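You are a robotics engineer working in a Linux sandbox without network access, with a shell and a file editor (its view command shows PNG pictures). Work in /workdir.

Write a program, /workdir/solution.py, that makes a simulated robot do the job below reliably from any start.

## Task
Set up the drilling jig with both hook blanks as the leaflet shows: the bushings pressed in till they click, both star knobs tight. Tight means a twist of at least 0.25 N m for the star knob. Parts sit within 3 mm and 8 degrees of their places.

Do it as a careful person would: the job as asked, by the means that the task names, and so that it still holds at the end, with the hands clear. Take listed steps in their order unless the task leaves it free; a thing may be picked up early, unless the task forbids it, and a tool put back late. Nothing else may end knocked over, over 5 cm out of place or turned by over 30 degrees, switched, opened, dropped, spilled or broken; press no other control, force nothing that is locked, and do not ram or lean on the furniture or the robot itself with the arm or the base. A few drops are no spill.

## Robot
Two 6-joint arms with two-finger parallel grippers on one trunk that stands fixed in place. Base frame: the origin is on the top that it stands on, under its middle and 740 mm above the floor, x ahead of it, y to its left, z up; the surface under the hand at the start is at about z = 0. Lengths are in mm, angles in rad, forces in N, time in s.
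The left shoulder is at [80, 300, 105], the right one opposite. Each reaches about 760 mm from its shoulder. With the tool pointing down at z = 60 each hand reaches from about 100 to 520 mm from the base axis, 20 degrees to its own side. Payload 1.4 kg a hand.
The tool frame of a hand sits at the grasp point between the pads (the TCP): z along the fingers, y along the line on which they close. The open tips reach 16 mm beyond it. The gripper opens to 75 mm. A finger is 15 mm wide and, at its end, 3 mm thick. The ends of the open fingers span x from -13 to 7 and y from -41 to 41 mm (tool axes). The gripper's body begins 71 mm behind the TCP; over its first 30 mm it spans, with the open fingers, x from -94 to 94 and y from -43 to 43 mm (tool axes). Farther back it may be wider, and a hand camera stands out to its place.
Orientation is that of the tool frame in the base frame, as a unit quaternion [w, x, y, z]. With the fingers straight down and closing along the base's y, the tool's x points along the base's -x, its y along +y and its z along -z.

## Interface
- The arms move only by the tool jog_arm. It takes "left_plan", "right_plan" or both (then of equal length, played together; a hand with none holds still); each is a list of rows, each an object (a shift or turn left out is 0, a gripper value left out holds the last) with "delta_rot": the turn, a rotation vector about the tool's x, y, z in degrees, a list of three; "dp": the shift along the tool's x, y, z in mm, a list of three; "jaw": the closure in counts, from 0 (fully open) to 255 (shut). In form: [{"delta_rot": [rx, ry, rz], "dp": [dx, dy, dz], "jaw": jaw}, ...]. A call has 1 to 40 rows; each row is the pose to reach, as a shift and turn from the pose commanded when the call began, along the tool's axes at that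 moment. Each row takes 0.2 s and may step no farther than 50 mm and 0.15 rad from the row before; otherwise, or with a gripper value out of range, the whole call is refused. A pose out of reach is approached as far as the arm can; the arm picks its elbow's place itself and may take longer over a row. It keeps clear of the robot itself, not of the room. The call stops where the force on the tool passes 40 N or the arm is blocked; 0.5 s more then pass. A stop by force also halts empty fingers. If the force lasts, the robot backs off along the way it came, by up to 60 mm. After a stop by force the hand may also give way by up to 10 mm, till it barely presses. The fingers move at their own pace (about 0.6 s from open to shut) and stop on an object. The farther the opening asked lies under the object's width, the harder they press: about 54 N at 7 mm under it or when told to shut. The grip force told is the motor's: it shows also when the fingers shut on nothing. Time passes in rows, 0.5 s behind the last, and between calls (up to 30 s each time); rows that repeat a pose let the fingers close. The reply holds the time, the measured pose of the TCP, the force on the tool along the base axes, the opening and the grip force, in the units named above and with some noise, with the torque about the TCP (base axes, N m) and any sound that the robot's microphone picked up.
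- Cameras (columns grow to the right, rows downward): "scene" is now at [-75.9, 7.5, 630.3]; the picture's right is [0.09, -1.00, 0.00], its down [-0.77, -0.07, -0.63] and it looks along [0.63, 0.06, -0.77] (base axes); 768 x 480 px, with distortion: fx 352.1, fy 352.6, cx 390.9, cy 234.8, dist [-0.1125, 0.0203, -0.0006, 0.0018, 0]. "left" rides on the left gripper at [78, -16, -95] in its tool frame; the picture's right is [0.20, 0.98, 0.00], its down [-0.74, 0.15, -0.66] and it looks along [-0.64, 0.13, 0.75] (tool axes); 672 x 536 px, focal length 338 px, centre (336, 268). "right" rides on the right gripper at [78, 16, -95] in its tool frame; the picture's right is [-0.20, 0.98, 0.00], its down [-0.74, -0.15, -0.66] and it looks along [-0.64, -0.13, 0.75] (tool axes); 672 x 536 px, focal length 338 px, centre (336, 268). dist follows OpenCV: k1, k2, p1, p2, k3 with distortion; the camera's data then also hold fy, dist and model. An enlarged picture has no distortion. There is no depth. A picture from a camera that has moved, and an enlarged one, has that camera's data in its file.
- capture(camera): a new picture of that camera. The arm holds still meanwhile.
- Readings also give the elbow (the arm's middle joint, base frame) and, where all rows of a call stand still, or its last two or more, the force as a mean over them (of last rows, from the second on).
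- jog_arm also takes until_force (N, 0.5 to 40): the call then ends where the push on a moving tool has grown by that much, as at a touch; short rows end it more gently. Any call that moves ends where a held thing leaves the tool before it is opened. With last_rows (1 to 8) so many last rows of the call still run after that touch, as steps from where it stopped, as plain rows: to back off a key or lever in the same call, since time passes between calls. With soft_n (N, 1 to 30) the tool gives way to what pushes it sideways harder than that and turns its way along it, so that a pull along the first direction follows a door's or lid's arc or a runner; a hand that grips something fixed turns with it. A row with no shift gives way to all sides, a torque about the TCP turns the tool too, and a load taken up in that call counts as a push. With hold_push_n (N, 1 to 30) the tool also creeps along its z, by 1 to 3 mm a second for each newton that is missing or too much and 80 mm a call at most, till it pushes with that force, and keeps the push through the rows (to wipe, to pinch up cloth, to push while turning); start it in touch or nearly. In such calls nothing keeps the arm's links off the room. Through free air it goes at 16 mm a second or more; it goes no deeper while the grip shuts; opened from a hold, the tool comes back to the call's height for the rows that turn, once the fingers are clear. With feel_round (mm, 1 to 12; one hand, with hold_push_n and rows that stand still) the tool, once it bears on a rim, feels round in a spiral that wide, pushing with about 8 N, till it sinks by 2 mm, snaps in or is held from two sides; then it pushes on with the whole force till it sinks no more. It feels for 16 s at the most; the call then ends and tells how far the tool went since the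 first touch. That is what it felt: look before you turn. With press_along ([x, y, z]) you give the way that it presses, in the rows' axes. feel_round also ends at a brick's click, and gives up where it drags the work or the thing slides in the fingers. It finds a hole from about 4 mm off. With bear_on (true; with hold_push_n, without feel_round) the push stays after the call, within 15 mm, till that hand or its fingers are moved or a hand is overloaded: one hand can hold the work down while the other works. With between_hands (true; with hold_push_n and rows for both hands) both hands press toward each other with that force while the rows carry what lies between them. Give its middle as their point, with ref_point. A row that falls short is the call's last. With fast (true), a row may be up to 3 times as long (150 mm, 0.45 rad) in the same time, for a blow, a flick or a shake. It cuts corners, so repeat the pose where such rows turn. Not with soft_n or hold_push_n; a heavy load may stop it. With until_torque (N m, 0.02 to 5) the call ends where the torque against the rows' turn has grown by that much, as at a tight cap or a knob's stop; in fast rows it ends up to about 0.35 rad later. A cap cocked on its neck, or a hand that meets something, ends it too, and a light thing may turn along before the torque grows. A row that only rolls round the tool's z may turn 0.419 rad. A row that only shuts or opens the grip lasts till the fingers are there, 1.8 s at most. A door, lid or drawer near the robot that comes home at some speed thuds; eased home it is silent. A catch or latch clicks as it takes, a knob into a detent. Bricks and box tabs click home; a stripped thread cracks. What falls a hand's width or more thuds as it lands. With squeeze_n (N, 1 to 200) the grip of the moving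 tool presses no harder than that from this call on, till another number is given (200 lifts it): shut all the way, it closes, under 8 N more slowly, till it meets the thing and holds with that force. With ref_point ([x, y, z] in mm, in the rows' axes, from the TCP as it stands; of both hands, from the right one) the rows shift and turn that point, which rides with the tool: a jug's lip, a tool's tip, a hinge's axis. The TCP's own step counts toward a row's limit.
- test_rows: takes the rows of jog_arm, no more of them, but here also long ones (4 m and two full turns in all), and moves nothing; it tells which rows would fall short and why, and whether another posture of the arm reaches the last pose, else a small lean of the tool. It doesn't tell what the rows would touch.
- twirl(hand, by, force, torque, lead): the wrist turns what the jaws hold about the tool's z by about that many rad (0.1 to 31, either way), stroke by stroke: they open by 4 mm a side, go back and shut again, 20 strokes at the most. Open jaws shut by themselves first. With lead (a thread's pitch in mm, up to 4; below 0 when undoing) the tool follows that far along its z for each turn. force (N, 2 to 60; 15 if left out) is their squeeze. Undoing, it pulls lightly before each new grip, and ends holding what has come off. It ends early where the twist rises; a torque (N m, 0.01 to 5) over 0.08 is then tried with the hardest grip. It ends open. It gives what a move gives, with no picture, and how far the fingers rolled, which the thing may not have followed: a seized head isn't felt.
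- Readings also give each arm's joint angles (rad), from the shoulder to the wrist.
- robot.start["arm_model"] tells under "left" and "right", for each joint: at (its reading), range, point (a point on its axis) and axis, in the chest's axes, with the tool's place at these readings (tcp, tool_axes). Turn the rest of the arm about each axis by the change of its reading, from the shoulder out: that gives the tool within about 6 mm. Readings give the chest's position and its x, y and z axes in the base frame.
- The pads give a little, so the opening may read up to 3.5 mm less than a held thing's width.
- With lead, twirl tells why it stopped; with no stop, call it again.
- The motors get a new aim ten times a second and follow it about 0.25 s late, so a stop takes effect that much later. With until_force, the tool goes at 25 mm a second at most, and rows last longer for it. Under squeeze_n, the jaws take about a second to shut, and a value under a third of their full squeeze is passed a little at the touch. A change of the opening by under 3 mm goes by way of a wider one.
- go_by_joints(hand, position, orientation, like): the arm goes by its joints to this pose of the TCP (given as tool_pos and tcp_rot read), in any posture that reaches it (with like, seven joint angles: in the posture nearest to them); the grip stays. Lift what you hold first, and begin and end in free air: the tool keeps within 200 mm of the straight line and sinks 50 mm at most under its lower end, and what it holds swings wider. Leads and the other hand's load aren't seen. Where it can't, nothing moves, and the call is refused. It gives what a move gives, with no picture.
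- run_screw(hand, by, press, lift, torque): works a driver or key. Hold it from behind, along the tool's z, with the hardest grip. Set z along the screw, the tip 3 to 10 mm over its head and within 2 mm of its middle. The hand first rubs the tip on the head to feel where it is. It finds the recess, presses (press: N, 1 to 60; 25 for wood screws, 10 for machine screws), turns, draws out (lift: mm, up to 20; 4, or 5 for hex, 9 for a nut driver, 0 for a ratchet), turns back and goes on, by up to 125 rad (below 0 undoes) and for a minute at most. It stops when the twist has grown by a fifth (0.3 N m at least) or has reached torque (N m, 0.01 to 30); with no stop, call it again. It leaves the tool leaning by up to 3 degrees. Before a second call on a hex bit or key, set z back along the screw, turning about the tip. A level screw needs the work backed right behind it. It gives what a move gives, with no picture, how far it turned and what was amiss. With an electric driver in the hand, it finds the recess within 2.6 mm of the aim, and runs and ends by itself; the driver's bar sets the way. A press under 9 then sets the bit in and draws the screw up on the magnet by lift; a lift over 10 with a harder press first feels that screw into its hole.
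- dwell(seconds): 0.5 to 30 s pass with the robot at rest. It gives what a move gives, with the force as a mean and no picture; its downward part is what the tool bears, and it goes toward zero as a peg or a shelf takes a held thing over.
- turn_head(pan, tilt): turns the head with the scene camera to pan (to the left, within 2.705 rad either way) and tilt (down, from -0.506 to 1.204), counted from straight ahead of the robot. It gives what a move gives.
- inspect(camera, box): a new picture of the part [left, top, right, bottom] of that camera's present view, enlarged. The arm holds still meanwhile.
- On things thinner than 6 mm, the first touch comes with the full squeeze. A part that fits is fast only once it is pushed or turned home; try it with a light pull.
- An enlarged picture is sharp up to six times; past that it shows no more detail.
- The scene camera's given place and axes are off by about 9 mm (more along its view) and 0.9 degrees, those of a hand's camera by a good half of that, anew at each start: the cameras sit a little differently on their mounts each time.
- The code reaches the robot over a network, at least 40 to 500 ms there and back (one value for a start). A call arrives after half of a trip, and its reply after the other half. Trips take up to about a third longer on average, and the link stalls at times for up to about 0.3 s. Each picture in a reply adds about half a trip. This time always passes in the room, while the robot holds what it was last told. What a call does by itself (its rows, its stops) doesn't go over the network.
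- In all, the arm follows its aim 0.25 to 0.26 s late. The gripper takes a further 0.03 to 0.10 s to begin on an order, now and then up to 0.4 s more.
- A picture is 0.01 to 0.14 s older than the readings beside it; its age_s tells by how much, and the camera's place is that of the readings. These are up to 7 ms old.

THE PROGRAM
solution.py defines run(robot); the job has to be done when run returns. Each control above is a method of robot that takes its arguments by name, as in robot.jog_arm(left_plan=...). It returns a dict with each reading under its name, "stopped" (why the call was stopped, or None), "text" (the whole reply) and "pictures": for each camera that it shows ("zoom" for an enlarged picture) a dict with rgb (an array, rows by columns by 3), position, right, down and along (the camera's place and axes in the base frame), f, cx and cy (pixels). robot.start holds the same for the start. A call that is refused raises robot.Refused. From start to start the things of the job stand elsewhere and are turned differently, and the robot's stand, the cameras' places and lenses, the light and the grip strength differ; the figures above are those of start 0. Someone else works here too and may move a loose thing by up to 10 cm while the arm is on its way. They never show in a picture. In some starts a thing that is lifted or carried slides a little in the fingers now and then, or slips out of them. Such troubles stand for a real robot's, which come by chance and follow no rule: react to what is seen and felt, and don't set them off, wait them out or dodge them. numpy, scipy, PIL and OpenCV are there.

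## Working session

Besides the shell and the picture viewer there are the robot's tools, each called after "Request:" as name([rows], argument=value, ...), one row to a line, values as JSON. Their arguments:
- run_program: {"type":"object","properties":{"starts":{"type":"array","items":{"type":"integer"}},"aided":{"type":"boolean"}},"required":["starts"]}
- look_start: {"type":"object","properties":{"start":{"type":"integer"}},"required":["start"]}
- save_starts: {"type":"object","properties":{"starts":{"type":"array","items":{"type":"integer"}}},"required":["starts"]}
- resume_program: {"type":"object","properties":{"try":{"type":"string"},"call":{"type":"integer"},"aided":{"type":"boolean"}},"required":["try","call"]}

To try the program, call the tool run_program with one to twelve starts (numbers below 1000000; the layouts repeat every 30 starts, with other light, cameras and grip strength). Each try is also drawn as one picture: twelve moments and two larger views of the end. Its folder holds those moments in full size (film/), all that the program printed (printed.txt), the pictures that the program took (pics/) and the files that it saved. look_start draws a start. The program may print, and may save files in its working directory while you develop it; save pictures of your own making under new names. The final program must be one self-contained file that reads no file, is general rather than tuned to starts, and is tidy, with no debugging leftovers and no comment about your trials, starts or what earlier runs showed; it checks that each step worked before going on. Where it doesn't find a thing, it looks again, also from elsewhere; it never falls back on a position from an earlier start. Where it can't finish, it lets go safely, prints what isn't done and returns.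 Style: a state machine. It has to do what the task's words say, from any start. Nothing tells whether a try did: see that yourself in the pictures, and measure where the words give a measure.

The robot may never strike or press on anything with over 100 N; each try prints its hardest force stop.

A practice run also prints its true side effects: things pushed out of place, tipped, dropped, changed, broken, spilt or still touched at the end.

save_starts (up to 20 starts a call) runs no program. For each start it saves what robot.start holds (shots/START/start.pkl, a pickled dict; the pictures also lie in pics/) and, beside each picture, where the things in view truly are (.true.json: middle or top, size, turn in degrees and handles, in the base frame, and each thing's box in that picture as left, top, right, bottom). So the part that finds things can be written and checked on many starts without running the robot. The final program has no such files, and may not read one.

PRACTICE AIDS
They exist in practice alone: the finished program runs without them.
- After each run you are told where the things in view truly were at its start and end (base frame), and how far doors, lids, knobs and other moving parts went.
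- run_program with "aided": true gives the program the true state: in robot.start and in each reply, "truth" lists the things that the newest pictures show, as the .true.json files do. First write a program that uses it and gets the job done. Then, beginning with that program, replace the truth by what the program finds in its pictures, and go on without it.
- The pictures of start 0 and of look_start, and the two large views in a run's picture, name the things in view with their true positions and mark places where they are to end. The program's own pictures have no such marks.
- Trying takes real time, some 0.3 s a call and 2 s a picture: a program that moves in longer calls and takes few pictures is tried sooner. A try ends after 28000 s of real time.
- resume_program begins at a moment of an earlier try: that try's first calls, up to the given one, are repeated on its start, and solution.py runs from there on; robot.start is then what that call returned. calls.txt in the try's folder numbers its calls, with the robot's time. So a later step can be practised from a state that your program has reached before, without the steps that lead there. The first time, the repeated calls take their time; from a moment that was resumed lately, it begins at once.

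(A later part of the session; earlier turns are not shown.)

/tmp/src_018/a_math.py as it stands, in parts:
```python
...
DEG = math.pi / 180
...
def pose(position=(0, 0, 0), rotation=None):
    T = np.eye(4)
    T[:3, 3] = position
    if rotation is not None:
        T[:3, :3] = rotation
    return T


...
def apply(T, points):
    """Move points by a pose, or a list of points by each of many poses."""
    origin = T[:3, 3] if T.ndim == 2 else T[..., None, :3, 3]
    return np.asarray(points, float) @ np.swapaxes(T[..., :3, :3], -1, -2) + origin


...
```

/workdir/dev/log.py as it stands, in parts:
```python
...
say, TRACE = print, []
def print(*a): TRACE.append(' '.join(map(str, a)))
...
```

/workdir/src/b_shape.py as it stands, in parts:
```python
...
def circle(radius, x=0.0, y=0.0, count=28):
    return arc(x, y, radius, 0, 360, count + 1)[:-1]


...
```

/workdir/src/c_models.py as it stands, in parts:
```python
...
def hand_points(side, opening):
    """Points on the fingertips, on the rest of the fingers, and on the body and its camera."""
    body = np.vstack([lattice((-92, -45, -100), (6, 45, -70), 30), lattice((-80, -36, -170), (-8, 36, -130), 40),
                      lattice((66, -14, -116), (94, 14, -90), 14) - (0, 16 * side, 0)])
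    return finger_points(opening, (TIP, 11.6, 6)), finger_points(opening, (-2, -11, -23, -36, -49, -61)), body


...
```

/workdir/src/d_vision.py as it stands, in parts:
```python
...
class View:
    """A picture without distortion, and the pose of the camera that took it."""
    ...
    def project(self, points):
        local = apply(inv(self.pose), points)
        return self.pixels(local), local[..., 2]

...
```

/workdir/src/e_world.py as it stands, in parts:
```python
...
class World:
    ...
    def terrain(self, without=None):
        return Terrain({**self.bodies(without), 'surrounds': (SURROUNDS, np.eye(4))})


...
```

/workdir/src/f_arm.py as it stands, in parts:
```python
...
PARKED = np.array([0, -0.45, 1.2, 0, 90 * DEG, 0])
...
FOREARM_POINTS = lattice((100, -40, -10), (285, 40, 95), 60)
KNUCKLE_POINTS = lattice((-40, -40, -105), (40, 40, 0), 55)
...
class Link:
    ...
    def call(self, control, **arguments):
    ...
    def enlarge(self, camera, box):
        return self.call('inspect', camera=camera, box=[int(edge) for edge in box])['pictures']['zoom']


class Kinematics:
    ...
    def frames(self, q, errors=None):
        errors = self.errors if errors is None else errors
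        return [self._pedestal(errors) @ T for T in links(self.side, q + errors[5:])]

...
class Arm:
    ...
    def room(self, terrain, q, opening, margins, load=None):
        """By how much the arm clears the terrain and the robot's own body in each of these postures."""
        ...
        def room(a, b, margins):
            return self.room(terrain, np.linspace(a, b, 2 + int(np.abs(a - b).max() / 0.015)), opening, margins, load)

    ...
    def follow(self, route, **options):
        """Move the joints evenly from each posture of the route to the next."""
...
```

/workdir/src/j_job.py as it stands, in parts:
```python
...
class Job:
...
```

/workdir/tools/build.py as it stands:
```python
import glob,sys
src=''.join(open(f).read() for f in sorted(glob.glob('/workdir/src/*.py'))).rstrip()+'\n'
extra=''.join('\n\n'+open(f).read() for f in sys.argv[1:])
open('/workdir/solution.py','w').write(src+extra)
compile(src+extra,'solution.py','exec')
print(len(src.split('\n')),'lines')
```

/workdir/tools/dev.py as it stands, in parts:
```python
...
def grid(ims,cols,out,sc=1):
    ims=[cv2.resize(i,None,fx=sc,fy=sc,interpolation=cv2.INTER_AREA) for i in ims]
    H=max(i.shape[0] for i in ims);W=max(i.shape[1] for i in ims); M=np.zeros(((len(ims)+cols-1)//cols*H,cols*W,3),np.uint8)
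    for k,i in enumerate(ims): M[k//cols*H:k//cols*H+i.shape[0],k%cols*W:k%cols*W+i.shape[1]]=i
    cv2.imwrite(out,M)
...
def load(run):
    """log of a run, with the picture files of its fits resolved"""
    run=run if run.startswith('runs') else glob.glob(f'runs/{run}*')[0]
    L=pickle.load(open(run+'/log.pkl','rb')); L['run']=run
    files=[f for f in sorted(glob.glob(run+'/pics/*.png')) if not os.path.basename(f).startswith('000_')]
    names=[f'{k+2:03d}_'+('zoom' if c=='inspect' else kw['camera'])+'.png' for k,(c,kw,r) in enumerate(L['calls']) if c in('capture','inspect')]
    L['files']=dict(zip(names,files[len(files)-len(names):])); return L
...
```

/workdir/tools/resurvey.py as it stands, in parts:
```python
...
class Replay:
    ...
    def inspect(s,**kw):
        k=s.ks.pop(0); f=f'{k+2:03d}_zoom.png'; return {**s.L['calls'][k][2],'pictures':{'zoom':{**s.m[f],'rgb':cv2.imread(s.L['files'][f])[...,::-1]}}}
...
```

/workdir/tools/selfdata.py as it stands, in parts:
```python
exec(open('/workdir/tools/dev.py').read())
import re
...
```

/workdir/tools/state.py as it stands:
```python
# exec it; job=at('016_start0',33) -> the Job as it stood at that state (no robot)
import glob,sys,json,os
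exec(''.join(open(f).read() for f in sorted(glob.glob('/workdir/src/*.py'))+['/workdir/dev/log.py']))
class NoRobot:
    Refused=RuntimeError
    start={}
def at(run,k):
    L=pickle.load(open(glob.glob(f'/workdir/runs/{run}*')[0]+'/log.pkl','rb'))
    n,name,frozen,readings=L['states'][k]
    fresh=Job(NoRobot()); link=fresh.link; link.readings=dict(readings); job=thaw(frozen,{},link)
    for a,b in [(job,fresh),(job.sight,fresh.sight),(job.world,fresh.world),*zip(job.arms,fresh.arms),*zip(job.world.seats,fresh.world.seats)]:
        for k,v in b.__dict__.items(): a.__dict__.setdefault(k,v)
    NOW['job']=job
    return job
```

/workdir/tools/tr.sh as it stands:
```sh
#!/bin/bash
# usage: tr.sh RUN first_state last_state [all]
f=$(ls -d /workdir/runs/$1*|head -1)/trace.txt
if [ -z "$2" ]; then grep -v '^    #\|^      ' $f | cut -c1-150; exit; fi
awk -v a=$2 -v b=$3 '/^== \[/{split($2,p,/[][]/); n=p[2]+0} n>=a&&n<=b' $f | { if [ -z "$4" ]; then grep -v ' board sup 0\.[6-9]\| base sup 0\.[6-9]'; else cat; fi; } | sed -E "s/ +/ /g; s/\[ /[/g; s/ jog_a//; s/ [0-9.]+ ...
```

View /tmp/m.png

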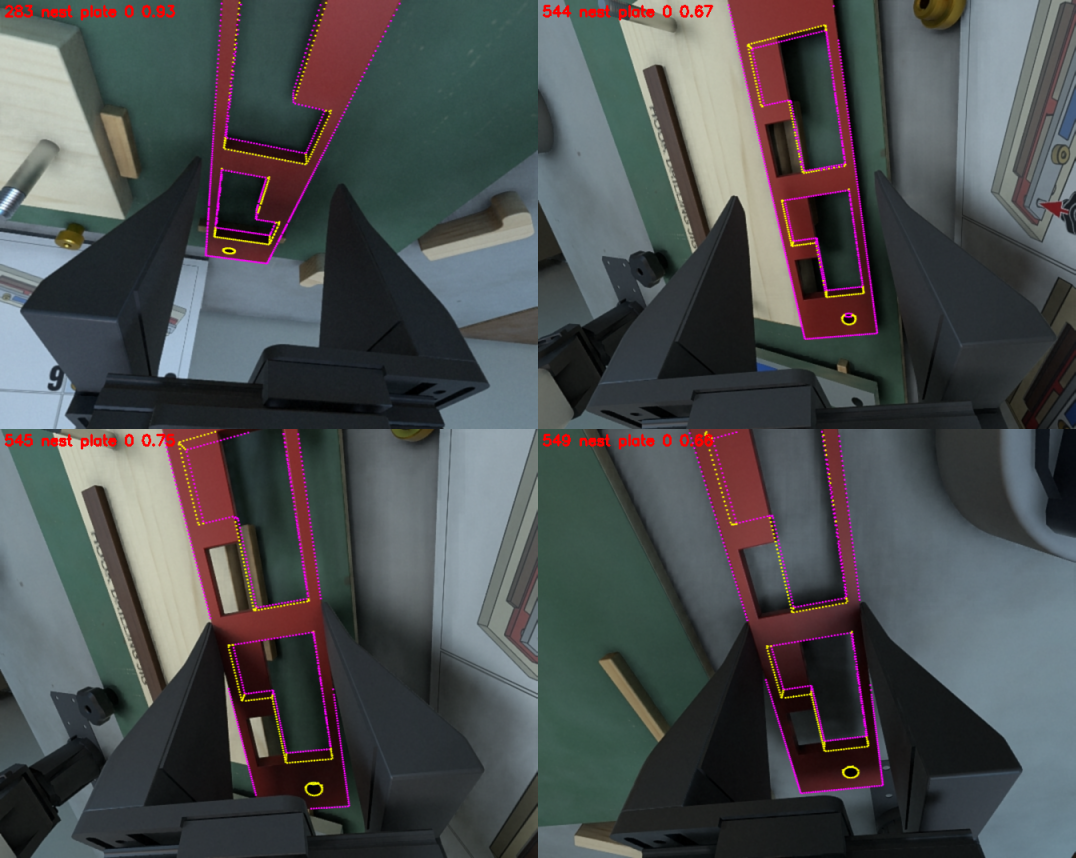

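```bash
cd /workdir && for f in runs/01[568]_*/trace.txt runs/020*/trace.txt; do awk -v f=$f '/^== /{st=$0} /held thing left|not seen in the fingers|not where it was seen/ && !/^    #/ {split(st,a," "); printf "%s | %s %s %s %s | %s\n", f, a[2], a[6], a[7], a[8], substr($0,length($0)-30)}' $f; done | sed 's/runs.//; s/.trace.txt//' | cut -c1-110; ls runs/01[568]_*/trace.txt runs/020*/trace.txt | wc -l; tools/tr.sh 020_start16 0 0 | head -8 | cut -c1-200
```

```text
015_start8 | [17] CARRY nest plate | ed pose is now the measured one
016_start0 | [19] CHECK right blank |  blank is not where it was seen
016_start0 | [25] EXAMINE right blank |  blank is not where it was seen
016_start0 | [31] APPROACH right blank |  blank is not where it was seen
016_start14 | [3] APPROACH nest plate |  plate is not where it was seen
016_start14 | [7] APPROACH nest plate |  plate is not where it was seen
016_start14 | [11] APPROACH nest plate |  plate is not where it was seen
016_start14 | [15] APPROACH nest plate |  plate is not where it was seen
016_start14 | [19] APPROACH nest plate |  plate is not where it was seen
016_start14 | [23] APPROACH nest plate |  plate is not where it was seen
016_start14 | [27] APPROACH nest plate |  plate is not where it was seen
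016_start14 | [31] APPROACH nest plate |  plate is not where it was seen
016_start14 | [35] APPROACH nest plate |  plate is not where it was seen
016_start14 | [39] APPROACH nest plate |  plate is not where it was seen
016_start14 | [43] APPROACH nest plate |  plate is not where it was seen
016_start14 | [47] APPROACH nest plate |  plate is not where it was seen
016_start14 | [51] APPROACH nest plate |  plate is not where it was seen
016_start14 | [55] APPROACH nest plate |  plate is not where it was seen
016_start2 | [3] APPROACH nest plate |  plate is not where it was seen
016_start2 | [7] APPROACH nest plate |  plate is not where it was seen
016_start2 | [11] APPROACH nest plate |  plate is not where it was seen
016_start2 | [15] APPROACH nest plate |  plate is not where it was seen
016_start2 | [19] APPROACH nest plate |  plate is not where it was seen
016_start2 | [23] APPROACH nest plate |  plate is not where it was seen
016_start2 | [27] APPROACH nest plate |  plate is not where it was seen
016_start2 | [31] APPROACH nest plate |  plate is not where it was seen
016_start2 | [35] APPROACH nest plate |  plate is not where it was seen
016_start2 | [39] APPROACH nest plate |  plate is not where it was seen
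016_start2 | [43] APPROACH nest plate |  plate is not where it was seen
016_start2 | [47] APPROACH nest plate |  plate is not where it was seen
016_start2 | [51] APPROACH nest plate |  plate is not where it was seen
016_start2 | [55] APPROACH nest plate |  plate is not where it was seen
016_start4 | [21] APPROACH right blank |  blank is not where it was seen
016_start4 | [25] APPROACH right blank |  blank is not where it was seen
016_start4 | [29] APPROACH right blank |  blank is not where it was seen
016_start4 | [33] APPROACH right blank |  blank is not where it was seen
016_start4 | [37] APPROACH right blank |  blank is not where it was seen
016_start4 | [41] APPROACH right blank |  blank is not where it was seen
016_start4 | [45] APPROACH right blank |  blank is not where it was seen
016_start4 | [49] APPROACH right blank |  blank is not where it was seen
016_start4 | [53] APPROACH right blank |  blank is not where it was seen
016_start4 | [57] APPROACH right blank |  blank is not where it was seen
016_start4 | [61] APPROACH right blank |  blank is not where it was seen
016_start4 | [65] APPROACH right blank |  blank is not where it was seen
016_start4 | [69] APPROACH right blank |  blank is not where it was seen
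016_start9 | [3] APPROACH nest plate |  plate is not where it was seen
016_start9 | [7] APPROACH nest plate |  plate is not where it was seen
016_start9 | [11] APPROACH nest plate |  plate is not where it was seen
016_start9 | [54] APPROACH left bushing | ushing is not where it was seen
016_start9 | [59] APPROACH left bushing | ushing is not where it was seen
018_start13 | [5] CARRY nest plate | ed pose is now the measured one
018_start14 | [34] CARRY guide bar | ed pose is now the measured one
018_start14 | [67] APPROACH right knob | r knob is not where it was seen
018_start14 | [73] EXAMINE right knob | r knob is not where it was seen
018_start14 | [79] EXAMINE right knob | r knob is not where it was seen
018_start14 | [85] EXAMINE right knob | r knob is not where it was seen
018_start14 | [95] EXAMINE right knob | r knob is not where it was seen
018_start14 | [101] EXAMINE right knob | r knob is not where it was seen
018_start2 | [28] CARRY guide bar | ed pose is now the measured one
018_start8 | [17] CARRY right blank | ed pose is now the measured one
018_start8 | [23] CARRY right blank | ed pose is now the measured one
018_start9 | [34] CARRY left bushing | ed pose is now the measured one
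020_start1 | [5] CARRY nest plate | ed pose is now the measured one
020_start14 | [75] EXAMINE right blank |  blank is not where it was seen
020_start2 | [51] SET_DOWN right knob | knob is not seen in the fingers
020_start2 | [59] SET_DOWN right knob | knob is not seen in the fingers
020_start2 | [61] CARRY right knob | ed pose is now the measured one
020_start5 | [58] APPROACH left knob | r knob is not where it was seen
020_start5 | [62] APPROACH left knob | r knob is not where it was seen
020_start7 | [5] CARRY nest plate | ed pose is now the measured one
34
== [0] call 0 t0 ORIENT 
 #1 t4.9 l n21 tool [288. 301.3 705.4] F [-0.8, -0.8, -0.6] Tz 0.0 w 75.0 0.1 
 #2 t10.3 r n21 tool [286.9 -300.4 707.2] F [-0.1, 0.6, -0.8] Tz 0.01 w 75.0 0.1 stopped in row 21 (right hand): the arm was blocked
orient: the right arm was stopped: stopped in row 21 (right hand): the arm was blocked
```

```bash
cd /workdir && grep -n -B2 -A3 "blocked" runs/020_start16/trace.txt | grep -v fit | cut -c1-170; python - <<'E'
import pickle
L=pickle.load(open('runs/020_start16/log.pkl','rb'))
for k in (1,2,427,428,464):
    c,kw,r=L['calls'][k]; print(k+1,r['right_joint angles'],r['right_elbow'],r['right_wrist_force'],r['right_torque'])
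L=pickle.load(open('runs/020_start18/log.pkl','rb'))
for k in (1,):
    c,kw,r=L['calls'][k]; print(k+1,r['right_joint angles'],r['right_elbow'],r['right_wrist_force'],r['right_torque'])
E
ls runs/020_start16/film
```

```text
1-== [0] call 0 t0 ORIENT  
2-    #1 t4.9 jog_a l n21  tool [288.  301.3 705.4] F [-0.8, -0.8, -0.6] Tz 0.0 w 75.0 0.1  
3:    #2 t10.3 jog_a r n21  tool [ 286.9 -300.4  707.2] F [-0.1, 0.6, -0.8] Tz 0.01 w 75.0 0.1 stopped in row 21 (right hand): the arm was blocked; the commanded pose is 
4:orient: the right arm was stopped: stopped in row 21 (right hand): the arm was blocked; the commanded pose is now the measured one
5-== [1] call 2 t10 RECOVER  
6-== [2] call 2 t10 ORIENT  
7-    #3 t11.2 jog_a l n1  tool [284.7 299.7 708.9] F [0.5, -1.3, -1.2] Tz 0.02 w 75.0 0.1  stops so far: 1
--
630-== [73] call 427 t885 CHOOSE right knob 
631-== [74] call 427 t885 TIGHTEN  
632:    #428 t891.7 jog_a r n22  tool [-126.36 -246.63  735.11] F [-0.2, 1.3, -0.7] Tz -0.04 w 75.0 0.0 stopped in row 22 (right hand): the arm was blocked; the commanded
633:tighten: the right arm was stopped: stopped in row 22 (right hand): the arm was blocked; the commanded pose is now the measured one
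634-== [75] call 428 t892 RECOVER left knob 
635:    #429 t893.2 jog_a r n1  tool [-126.36 -246.71  735.11] F [-0.1, 0.0, -0.2] Tz -0.02 w 75.0 0.0 stopped in row 1 (right hand): the arm was blocked; the commanded p
636-== [76] call 429 t893 SURVEY left knob 
637-== [77] call 432 t893 CHOOSE left knob 
638-== [78] call 432 t893 TIGHTEN  
--
682-== [83] call 463 t958 FINISH  
683-    #464 t965.4 jog_a r n25  tool [ -64.6  -239.39  697.33] F [-0.5, -0.1, -1.1] Tz -0.01 w 75.0 0.0  stops so far: 3
684:    #465 t967.1 jog_a r n2  tool [-125.1  -245.09  737.8 ] F [-0.1, -0.5, -1.6] Tz 0.02 w 75.0 0.1 stopped in row 2 (right hand): the arm was blocked; the commanded p
685-The jig is set up.
686-left errors [ 9.9  -2.56  0.1 ] [ 0.36 -1.06  0.83  0.41  0.71  1.7   2.24 -1.  ] mount [  88.37  -17.24 -101.29]
687-right errors [-28.41  -5.62   5.12] [-0.42 -0.8   0.    0.27  0.79 -7.66 -0.7   1.52] mount [ 75.16  14.46 -98.43]
2 [0.003, -0.447, 0.0, 1.201, 0.003, 1.576, -0.003] [-34.0, -300.0, 342.7] [-0.1, 0.6, -0.8] [-0.01, 0.02, 0.01]
3 [0.003, -0.447, 0.0, 1.201, 0.003, 1.576, -0.003] [-34.0, -300.0, 342.7] [-0.5, 0.2, -0.2] [0.0, 0.02, 0.02]
428 [0.014, -0.461, 0.0, 1.213, -0.002, 1.587, -0.033] [-37.0, -300.9, 342.0] [-0.2, 1.3, -0.7] [0.0, 0.02, -0.04]
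429 [0.014, -0.461, 0.0, 1.213, -0.002, 1.588, -0.033] [-37.0, -300.9, 342.0] [-0.1, 0.0, -0.2] [0.0, -0.03, -0.02]
465 [0.03, -0.445, 0.0, 1.18, 0.021, 1.6, -0.031] [-33.0, -303.0, 342.8] [-0.1, -0.5, -1.6] [0.04, -0.02, 0.02]
2 [0.026, -0.445, 0.0, 1.187, 0.014, 1.587, -0.017] [-34.1, -301.9, 343.0] [-0.1, -1.8, 0.2] [0.01, 0.1, 0.06]
00_0s.png
01_35s.png
02_90s.png
03_121s.png
04_170s.png
05_226s.png
06_326s.png
07_403s.png
08_504s.png
09_624s.png
10_866s.png
11_967s.png
```

View /workdir/runs/020_start16/film.png

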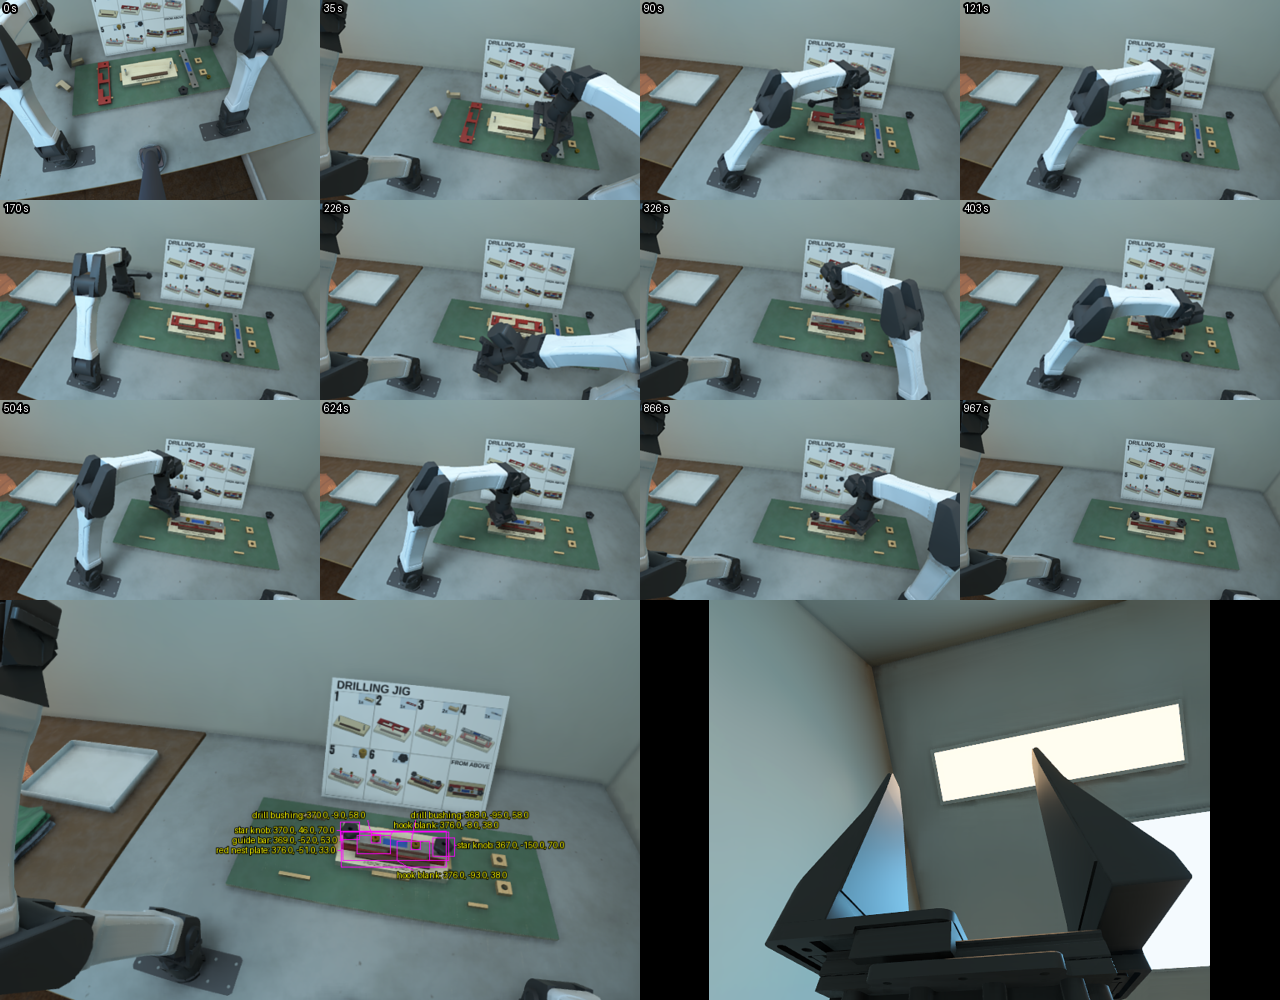

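```bash
cd /workdir && cat > /tmp/a.py <<'E'
exec(open('/workdir/tools/state.py').read())
job=at('020_start7',11); arm=job.arms[1]
L=pickle.load(open('runs/020_start7/log.pkl','rb'))
job.link.readings.update(L['calls'][42][2])
say(arm.joints, arm.model.errors[5:]/DEG)
for T in arm.model.frames(arm.joints): say(T[:3,3],T[:3,0],T[:3,2])
say(job.world.things['leaflet'].pose[:3,3],job.world.things['post'].pose[:3,3])
t=job.world.terrain(without=job.part)
_,el,kn,tool=arm.model.frames(arm.joints)
for T,P in ((el,FOREARM_POINTS),(kn,KNUCKLE_POINTS),(tool,hand_points(-1,65)[2])): say(t.room(apply(T,P),8,5),apply(T,P).max(0))
E
OMP_NUM_THREADS=1 python /tmp/a.py; ls runs/020_start7/film; grep "truly\|side" runs/020_start7/printed.txt | head -3
```

```text
[0.21 0.65 1.48 1.3  1.11 1.69] [ 0.19  0.03 -0.48  0.57 -1.11  5.05]
[-226.27 -203.42  104.6 ] [ 0.78  0.16 -0.61] [0.59 0.14 0.8 ]
[ -70.77 -166.78  314.77] [ 0.84  0.18 -0.52] [0.51 0.12 0.85]
[ 164.25 -115.98  238.52] [ 0.94  0.2  -0.28] [0.27 0.07 0.96]
[ 93.43 -16.46  40.82] [0.13 0.92 0.37] [-0.34  0.39 -0.86]
[165.26 -34.33  -0.04] [-308.24  101.75    0.  ]
114.09376247876628 [223.96 -65.56 344.31]
67.99754124885996 [210.38 -68.79 250.14]
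45.8856106493285 [183.58  36.02 196.78]
00_0s.png
01_34s.png
02_87s.png
03_142s.png
04_179s.png
05_229s.png
06_292s.png
07_365s.png
08_463s.png
09_579s.png
10_719s.png
11_889s.png
```

View /workdir/runs/020_start7/film.png

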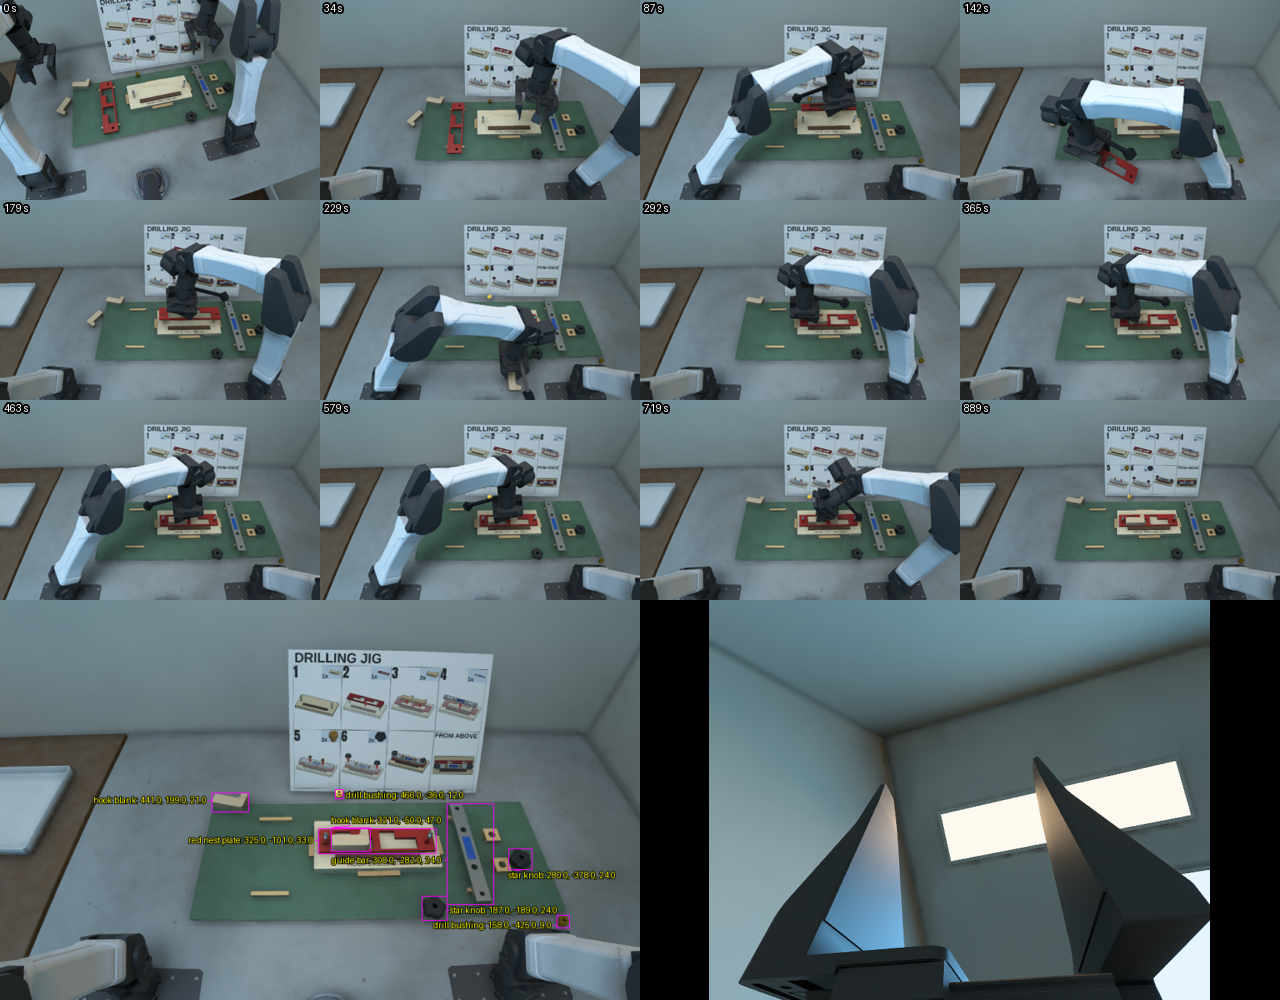

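```bash
cd /workdir && sed -n 42,47p runs/020_start7/calls.txt | cut -c1-100; cat > solution.py <<'E'
def run(robot):
    print(robot.start['text'][-300:])
    robot.inspect(camera='scene', box=[300,20,700,270])
    r=robot.dwell(seconds=1); print(r['text'][-200:])
E
python - <<'E'
import json
print([x for x in json.load(open('shots/7/pics/000_scene.true.json'))['things'] if 'leaflet' in x['name']])
E
```

```text
42 129.4 s jog_arm
43 131.3 s jog_arm
44 132.3 s jog_arm
45 134.0 s jog_arm
46 135.4 s jog_arm
47 135.7 s inspect
[{'name': 'drilling jig leaflet', 'centre': [569.0, -140.0, 133.0], 'size': [420.0, 193.0, 265.0], 'yaw': -92.0, 'tilt': 0, 'foot_top_z': [0.0, 265.0], 'box': [225, -28, 489, 178]}]
```

Request:
resume_program(try="020_start7", call=45)

```text
start 7: the program ran to its end; ended at 136 s after 2 calls; force stops 0; side effects: dj nest is still touched; picture: runs/023_start7/film.png
truly, at the start (base frame, mm): red nest plate middle [308.0, 98.0, 23.0], turned 0.0 degrees; guide bar middle [308.0, -282.0, 24.0], turned 0.0 degrees; hook blank middle [350.0, 266.0, 10.0], turned 145.0 degrees; hook blank middle [441.0, 199.0, 21.0], turned -103.0 degrees; star knob middle [187.0, -189.0, 24.0], turned 127.0 degrees; drill bushing middle [430.0, -36.0, 20.0], turned -166.0 degrees; star knob middle [280.0, -378.0, 24.0], turned 156.0 degrees; drilling jig leaflet middle [569.0, -140.0, 133.0], turned -92.0 degrees; jig base middle [323.0, -102.0, 41.0], turned -90.0 degrees; jig build board middle [308.0, -102.0, 11.0], turned -90.0 degrees
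truly, at the end (base frame, mm): red nest plate middle [396.0, -110.0, 26.0], turned -89.0 degrees; guide bar middle [308.0, -282.0, 24.0], turned 0.0 degrees; hook blank middle [350.0, 266.0, 10.0], turned 145.0 degrees; hook blank middle [441.0, 199.0, 21.0], turned -103.0 degrees; drill bushing middle [158.0, -425.0, 9.0], turned 138.0 degrees; star knob middle [187.0, -189.0, 24.0], turned 127.0 degrees; drill bushing middle [466.0, -36.0, 12.0], turned 10.0 degrees; jig base middle [323.0, -102.0, 41.0], turned -90.0 degrees; jig build board middle [308.0, -102.0, 11.0], turned -90.0 degrees; drilling jig leaflet middle [571.0, -140.0, 133.0], turned -91.0 degrees
29, 1.098, 1.682]
right_elbow: [235.9, -261.9, 315.1]
right joints allow a turn about the tool's z of: [0.349, -3.84]
the right forearm leant on something, up to 5 N
chest position: [-0.1, 0.1, 105.0]
chest axes: [[1.0, 0.0, 0.0001], [0.0, 1.0, 0.0], [-0.0001, 0.0, 1.0]]
head pan, tilt: [0.0, 0.862]
0, 1.485, 1.29, 1.096, 1.682]
right_elbow: [235.9, -261.9, 315.1]
chest position: [-0.1, 0.1, 105.0]
chest axes: [[1.0, 0.0, 0.0001], [0.0, 1.0, 0.0], [-0.0001, 0.0, 1.0]]
head pan, tilt: [0.0, 0.862]
```

```bash
cd /workdir && ls runs/023_start7/pics runs/023_start7/film; python - <<'E'
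import cv2,glob,numpy as np
fs=sorted(glob.glob('runs/023_start7/pics/*.png')); print(fs[-4:])
im=cv2.imread([f for f in fs if 'zoom' in f][-1]); f=cv2.imread('runs/023_start7/film.png')
cv2.imwrite('/tmp/m.png',np.vstack([cv2.copyMakeBorder(im,0,0,0,f.shape[1]-im.shape[1],0),f[-400:]]))
E
```

```text
runs/023_start7/film:
00_0s.png
01_10s.png
02_18s.png
03_34s.png
04_44s.png
05_72s.png
06_78s.png
07_87s.png
08_96s.png
09_129s.png
10_136s.png
11_136s.png

runs/023_start7/pics:
058_zoom.json
058_zoom.png
['runs/023_start7/pics/058_zoom.png']
```

View /tmp/m.png

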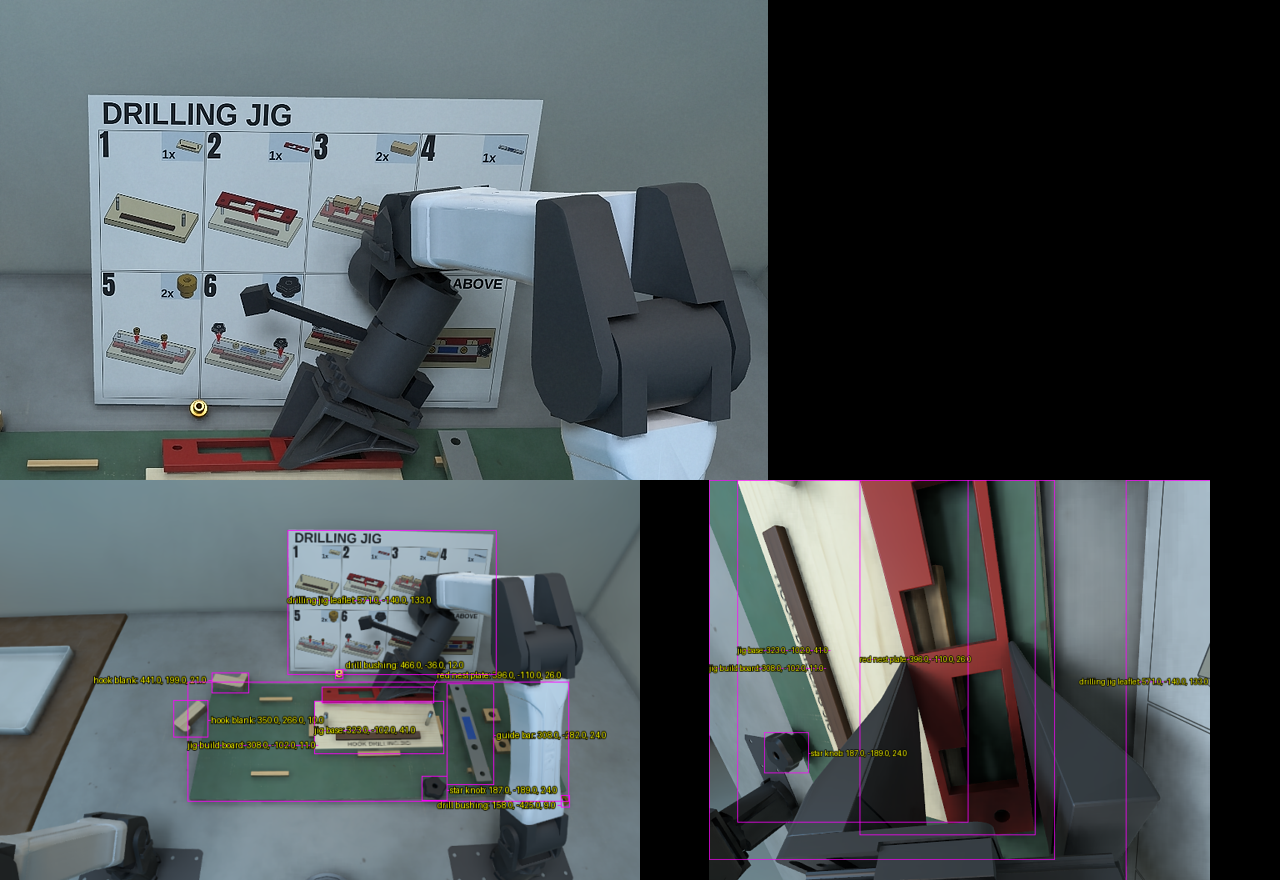

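```bash
cd /workdir && cat > dev/side.py <<'E'
import pickle
def run(robot):
    job=Job(robot); link=job.link; left,arm=job.arms; out=[]
    left.follow([PARKED]); arm.follow([PARKED])
    link.call('turn_head',pan=0,tilt=.75)
    for q in ([.95,.25,1.55,1.34,90*DEG,0],[.95,.25,1.55,1.34,90*DEG,90*DEG],[.95,.25,1.55,-.2,90*DEG,0],[.95,.25,1.55,-.2,20*DEG,0]):
        arm.follow([np.array(q)])
        p=link.enlarge('scene',(150,30,630,330)); out.append((p,arm.joints))
    pickle.dump(out,open('side.pkl','wb'))
E
python tools/build.py dev/side.py
```

```text
2105 lines
```

Request:
run_program(starts=[8])

```text
start 8: the program ran to its end; ended at 27 s after 11 calls; force stops 0; side effects: none; picture: runs/024_start8/film.png
truly, at the start (base frame, mm): red nest plate middle [358.0, 248.0, 23.0], turned 0.0 degrees; guide bar middle [358.0, -132.0, 24.0], turned 0.0 degrees; hook blank middle [234.0, 337.0, 21.0], turned -18.0 degrees; hook blank middle [342.0, 359.0, 21.0], turned -129.0 degrees; drill bushing middle [259.0, -257.0, 20.0], turned 53.0 degrees; star knob middle [325.0, -287.0, 24.0], turned -103.0 degrees; drill bushing middle [200.0, -232.0, 9.0], turned 67.0 degrees; star knob middle [212.0, -45.0, 13.0], turned 136.0 degrees; jig base middle [373.0, 48.0, 41.0], turned -90.0 degrees; jig build board middle [358.0, 48.0, 11.0], turned -90.0 degrees; drilling jig leaflet middle [624.0, 65.0, 133.0], turned -91.0 degrees
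truly, at the end (base frame, mm): red nest plate middle [358.0, 248.0, 23.0], turned 0.0 degrees; guide bar middle [358.0, -132.0, 24.0], turned 0.0 degrees; hook blank middle [234.0, 337.0, 21.0], turned -18.0 degrees; hook blank middle [342.0, 359.0, 21.0], turned -129.0 degrees; drill bushing middle [259.0, -257.0, 20.0], turned 53.0 degrees; star knob middle [325.0, -287.0, 24.0], turned -103.0 degrees; drill bushing middle [200.0, -232.0, 9.0], turned 67.0 degrees; star knob middle [212.0, -45.0, 13.0], turned 136.0 degrees; jig base middle [373.0, 48.0, 41.0], turned -90.0 degrees; jig build board middle [358.0, 48.0, 11.0], turned -90.0 degrees
```

```bash
cd /workdir && cat > /tmp/a.py <<'E'
exec(open('/workdir/tools/dev.py').read())
arm=Arm(None,'right',-1); ims=[]
for p,q in pickle.load(open('runs/024_start8/side.pkl','rb')):
    v=View(p,pose(p['position'],np.stack([p['right'],p['down'],p['along']],1)))
    im=np.clip(255*(p['rgb'][...,::-1]/255.)**.6,0,255).astype(np.uint8).copy()
    _,el,kn,tool=arm.model.frames(q)
    def dots(T,P,c,txt=None):
        for k,(u,w) in enumerate(v.project(apply(T,P))[0]):
            cv2.circle(im,(int(u),int(w)),2,c,-1)
            if txt: cv2.putText(im,str(txt[k]),(int(u)+3,int(w)),0,.35,c,1)
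    xs=[-40,0,40,80,120]
    for z in (0,-74,-110): dots(kn,[(x,0,z) for x in xs],(0,0,255),xs if z==-74 else None)
    dots(tool,[(78,16,-95),(0,0,0),(-44,0,-166),(-92,0,-85),(110,0,-130)],(0,255,0),['cam','tcp','wr','back','110/-130'])
    ims.append(im)
grid(ims,2,'/tmp/m.png',.9)
E
python /tmp/a.py
```

```text
(no output)
```

View /tmp/m.png

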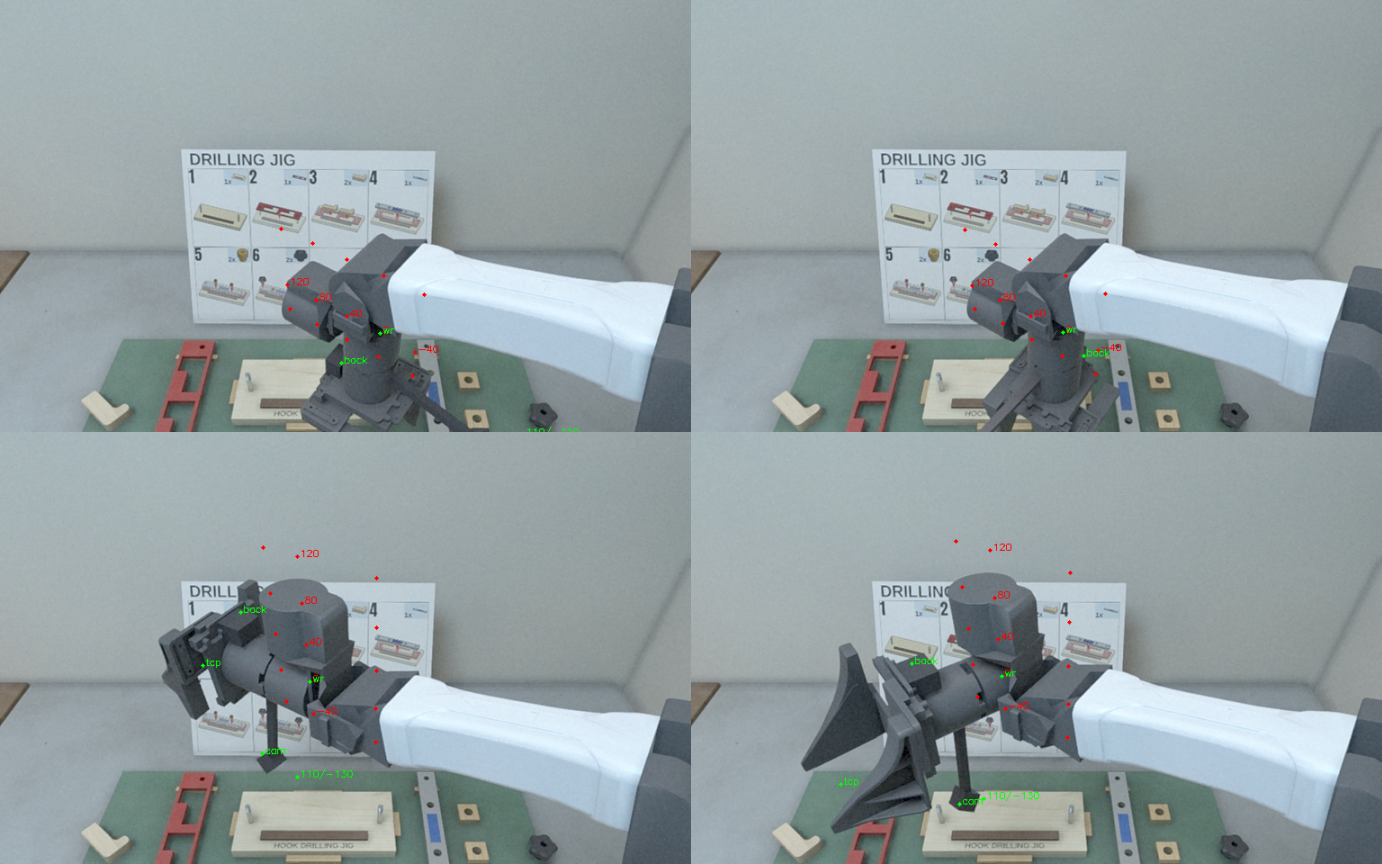

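```bash
cd /workdir
sed -n 1,45p src/b_shape.py; grep -n "^def \|^class \|    def " src/d_vision.py; sed -n '/^def tones/,/^class View/p' src/d_vision.py | head -40; grep -n -A32 "^def align" src/d_vision.py
```

```text
# ---------------------------------------------------------------------------
# Solids
# ---------------------------------------------------------------------------

# Log brightness, redness and blueness of each material, and their spreads.
PALETTE = {
    'unknown': (4.80, -0.10, -0.10, 3.00, 3.00, 3.00),
    'robot': (4.80, -0.10, -0.10, 3.00, 3.00, 3.00),
    'table': (5.00, -0.19, -0.02, 0.40, 0.08, 0.08),
    'paper': (5.30, -0.19, 0.00, 0.40, 0.10, 0.10),
    'board': (4.58, -0.41, -0.17, 0.40, 0.10, 0.09),
    'base': (5.15, -0.10, -0.17, 0.50, 0.09, 0.11),
    'cleat': (4.90, 0.00, -0.31, 0.50, 0.11, 0.13),
    'fence': (4.37, 0.05, -0.20, 0.40, 0.15, 0.13),
    'red': (4.35, 0.64, -0.07, 0.50, 0.25, 0.15),
    'blank': (4.80, -0.07, -0.21, 0.60, 0.10, 0.14),
    'steel': (4.95, -0.15, -0.07, 0.55, 0.12, 0.13),
    'blue': (4.66, -0.55, 0.51, 0.40, 0.20, 0.20),
    'brass': (4.25, 0.03, -1.00, 0.60, 0.25, 0.35),
    'black': (4.00, -0.20, 0.00, 0.50, 0.12, 0.13),
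    'foot': (4.39, -0.19, 0.02, 0.45, 0.10, 0.10),
    'finger': (3.90, -0.20, 0.03, 0.50, 0.11, 0.11),
}
MATERIALS = list(PALETTE)
COLOURS = np.array(list(PALETTE.values()), np.float32)


def rectangle(x0, x1, y0, y1):
    return np.array([(x0, y0), (x1, y0), (x1, y1), (x0, y1)], float)


def arc(x, y, radius, start, end, count):
    a = np.linspace(start, end, count) * DEG
    return np.stack([x + radius * np.cos(a), y + radius * np.sin(a)], 1)


def circle(radius, x=0.0, y=0.0, count=28):
    return arc(x, y, radius, 0, 360, count + 1)[:-1]


def inset(outline, by):
    """A counter-clockwise outline with its sides moved inward."""
    side = np.roll(outline, -1, 0) - outline
    inward = np.stack([-side[:, 1], side[:, 0]], 1) / norm(side, axis=1)[:, None]
13:def tones(rgb):
18:class View:
21:    def __init__(self, picture, camera_pose):
29:    def project(self, points):
33:    def pixels(self, local):
36:    def rays(self, uv):
40:    def on_plane(self, uv, z):
44:    def inside(self, uv, margin=0):
49:def clip_near(loop):
61:class Drawing:
64:    def __init__(self, view, bodies):
101:    def face_at(self, uv):
106:    def mask(self, names):
109:    def colour_cast(self):
118:def likeness(tone, material, shade=0.0):
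126:class Edges:
131:    def __init__(self, drawing, bodies, names, spacing):
161:    def search(self, reach):
183:    def linearise(self, D, pivot, axes):
194:class Fit:
201:def align(views, bodies, names, pivot, sigma, axes=np.eye(3), riders=()):
211:    def displacement(x):
214:    def refine(x, back, widths):
258:def best_guesses(rng, rates, sigma, offsets, scores, width, count=5):
def tones(rgb):
    """Log brightness, redness and blueness."""
    return np.log(np.asarray(rgb, np.float32) + 8) @ TONE.T


class View:
201:def align(views, bodies, names, pivot, sigma, axes=np.eye(3), riders=()):
202-    """Displace the named bodies as one so that their edges meet those of the pictures.
203-
204-    sigma holds the doubt (mm along the axes, degrees about them through the pivot).
205-    Riders move along, but their edges do not count.
206-    """
207-    pivot, sigma = np.asarray(pivot, float), np.asarray(sigma, float) * np.repeat([1, DEG], 3)
208-    x, information, edges = np.zeros(6), np.diag(sigma ** -2), []
209-    rng = np.random.default_rng(0)
210-
211-    def displacement(x):
212-        return about(pivot, axes @ x[3:], axes @ x[:3])
213-
214-    def refine(x, back, widths):
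215-        for width in widths:
216-            parts = [e.linearise(displacement(x) @ back, apply(inv(back), pivot), axes) for e in edges]
217-            moved, rates = map(np.concatenate, zip(*parts))
218-            miss = offsets - moved[:, None]
219-            share = scores * np.exp(-0.5 * (miss / width) ** 2)
220-            total = share.sum(1)
221-            weight = share / (total + 0.08)[:, None] / (1.5 * width) ** 2
222-            information = rates.T @ (rates * weight.sum(1)[:, None]) + np.diag(sigma ** -2)
223-            x = x + np.linalg.solve(information, rates.T @ (weight * miss).sum(1) - x / sigma ** 2)
224-        return x, information, total
225-
226-    for stage in range(5):
227-        back = inv(displacement(x))
228-        placed = {n: (s, displacement(x) @ T if n in names or n in riders else T) for n, (s, T) in bodies.items()}
229-        edges = []
230-        for view in views:
231-            drawing = Drawing(view, placed)
232-            view.cast = drawing.colour_cast()
233-            edges.append(Edges(drawing, placed, names, 5 if stage else 7))
```

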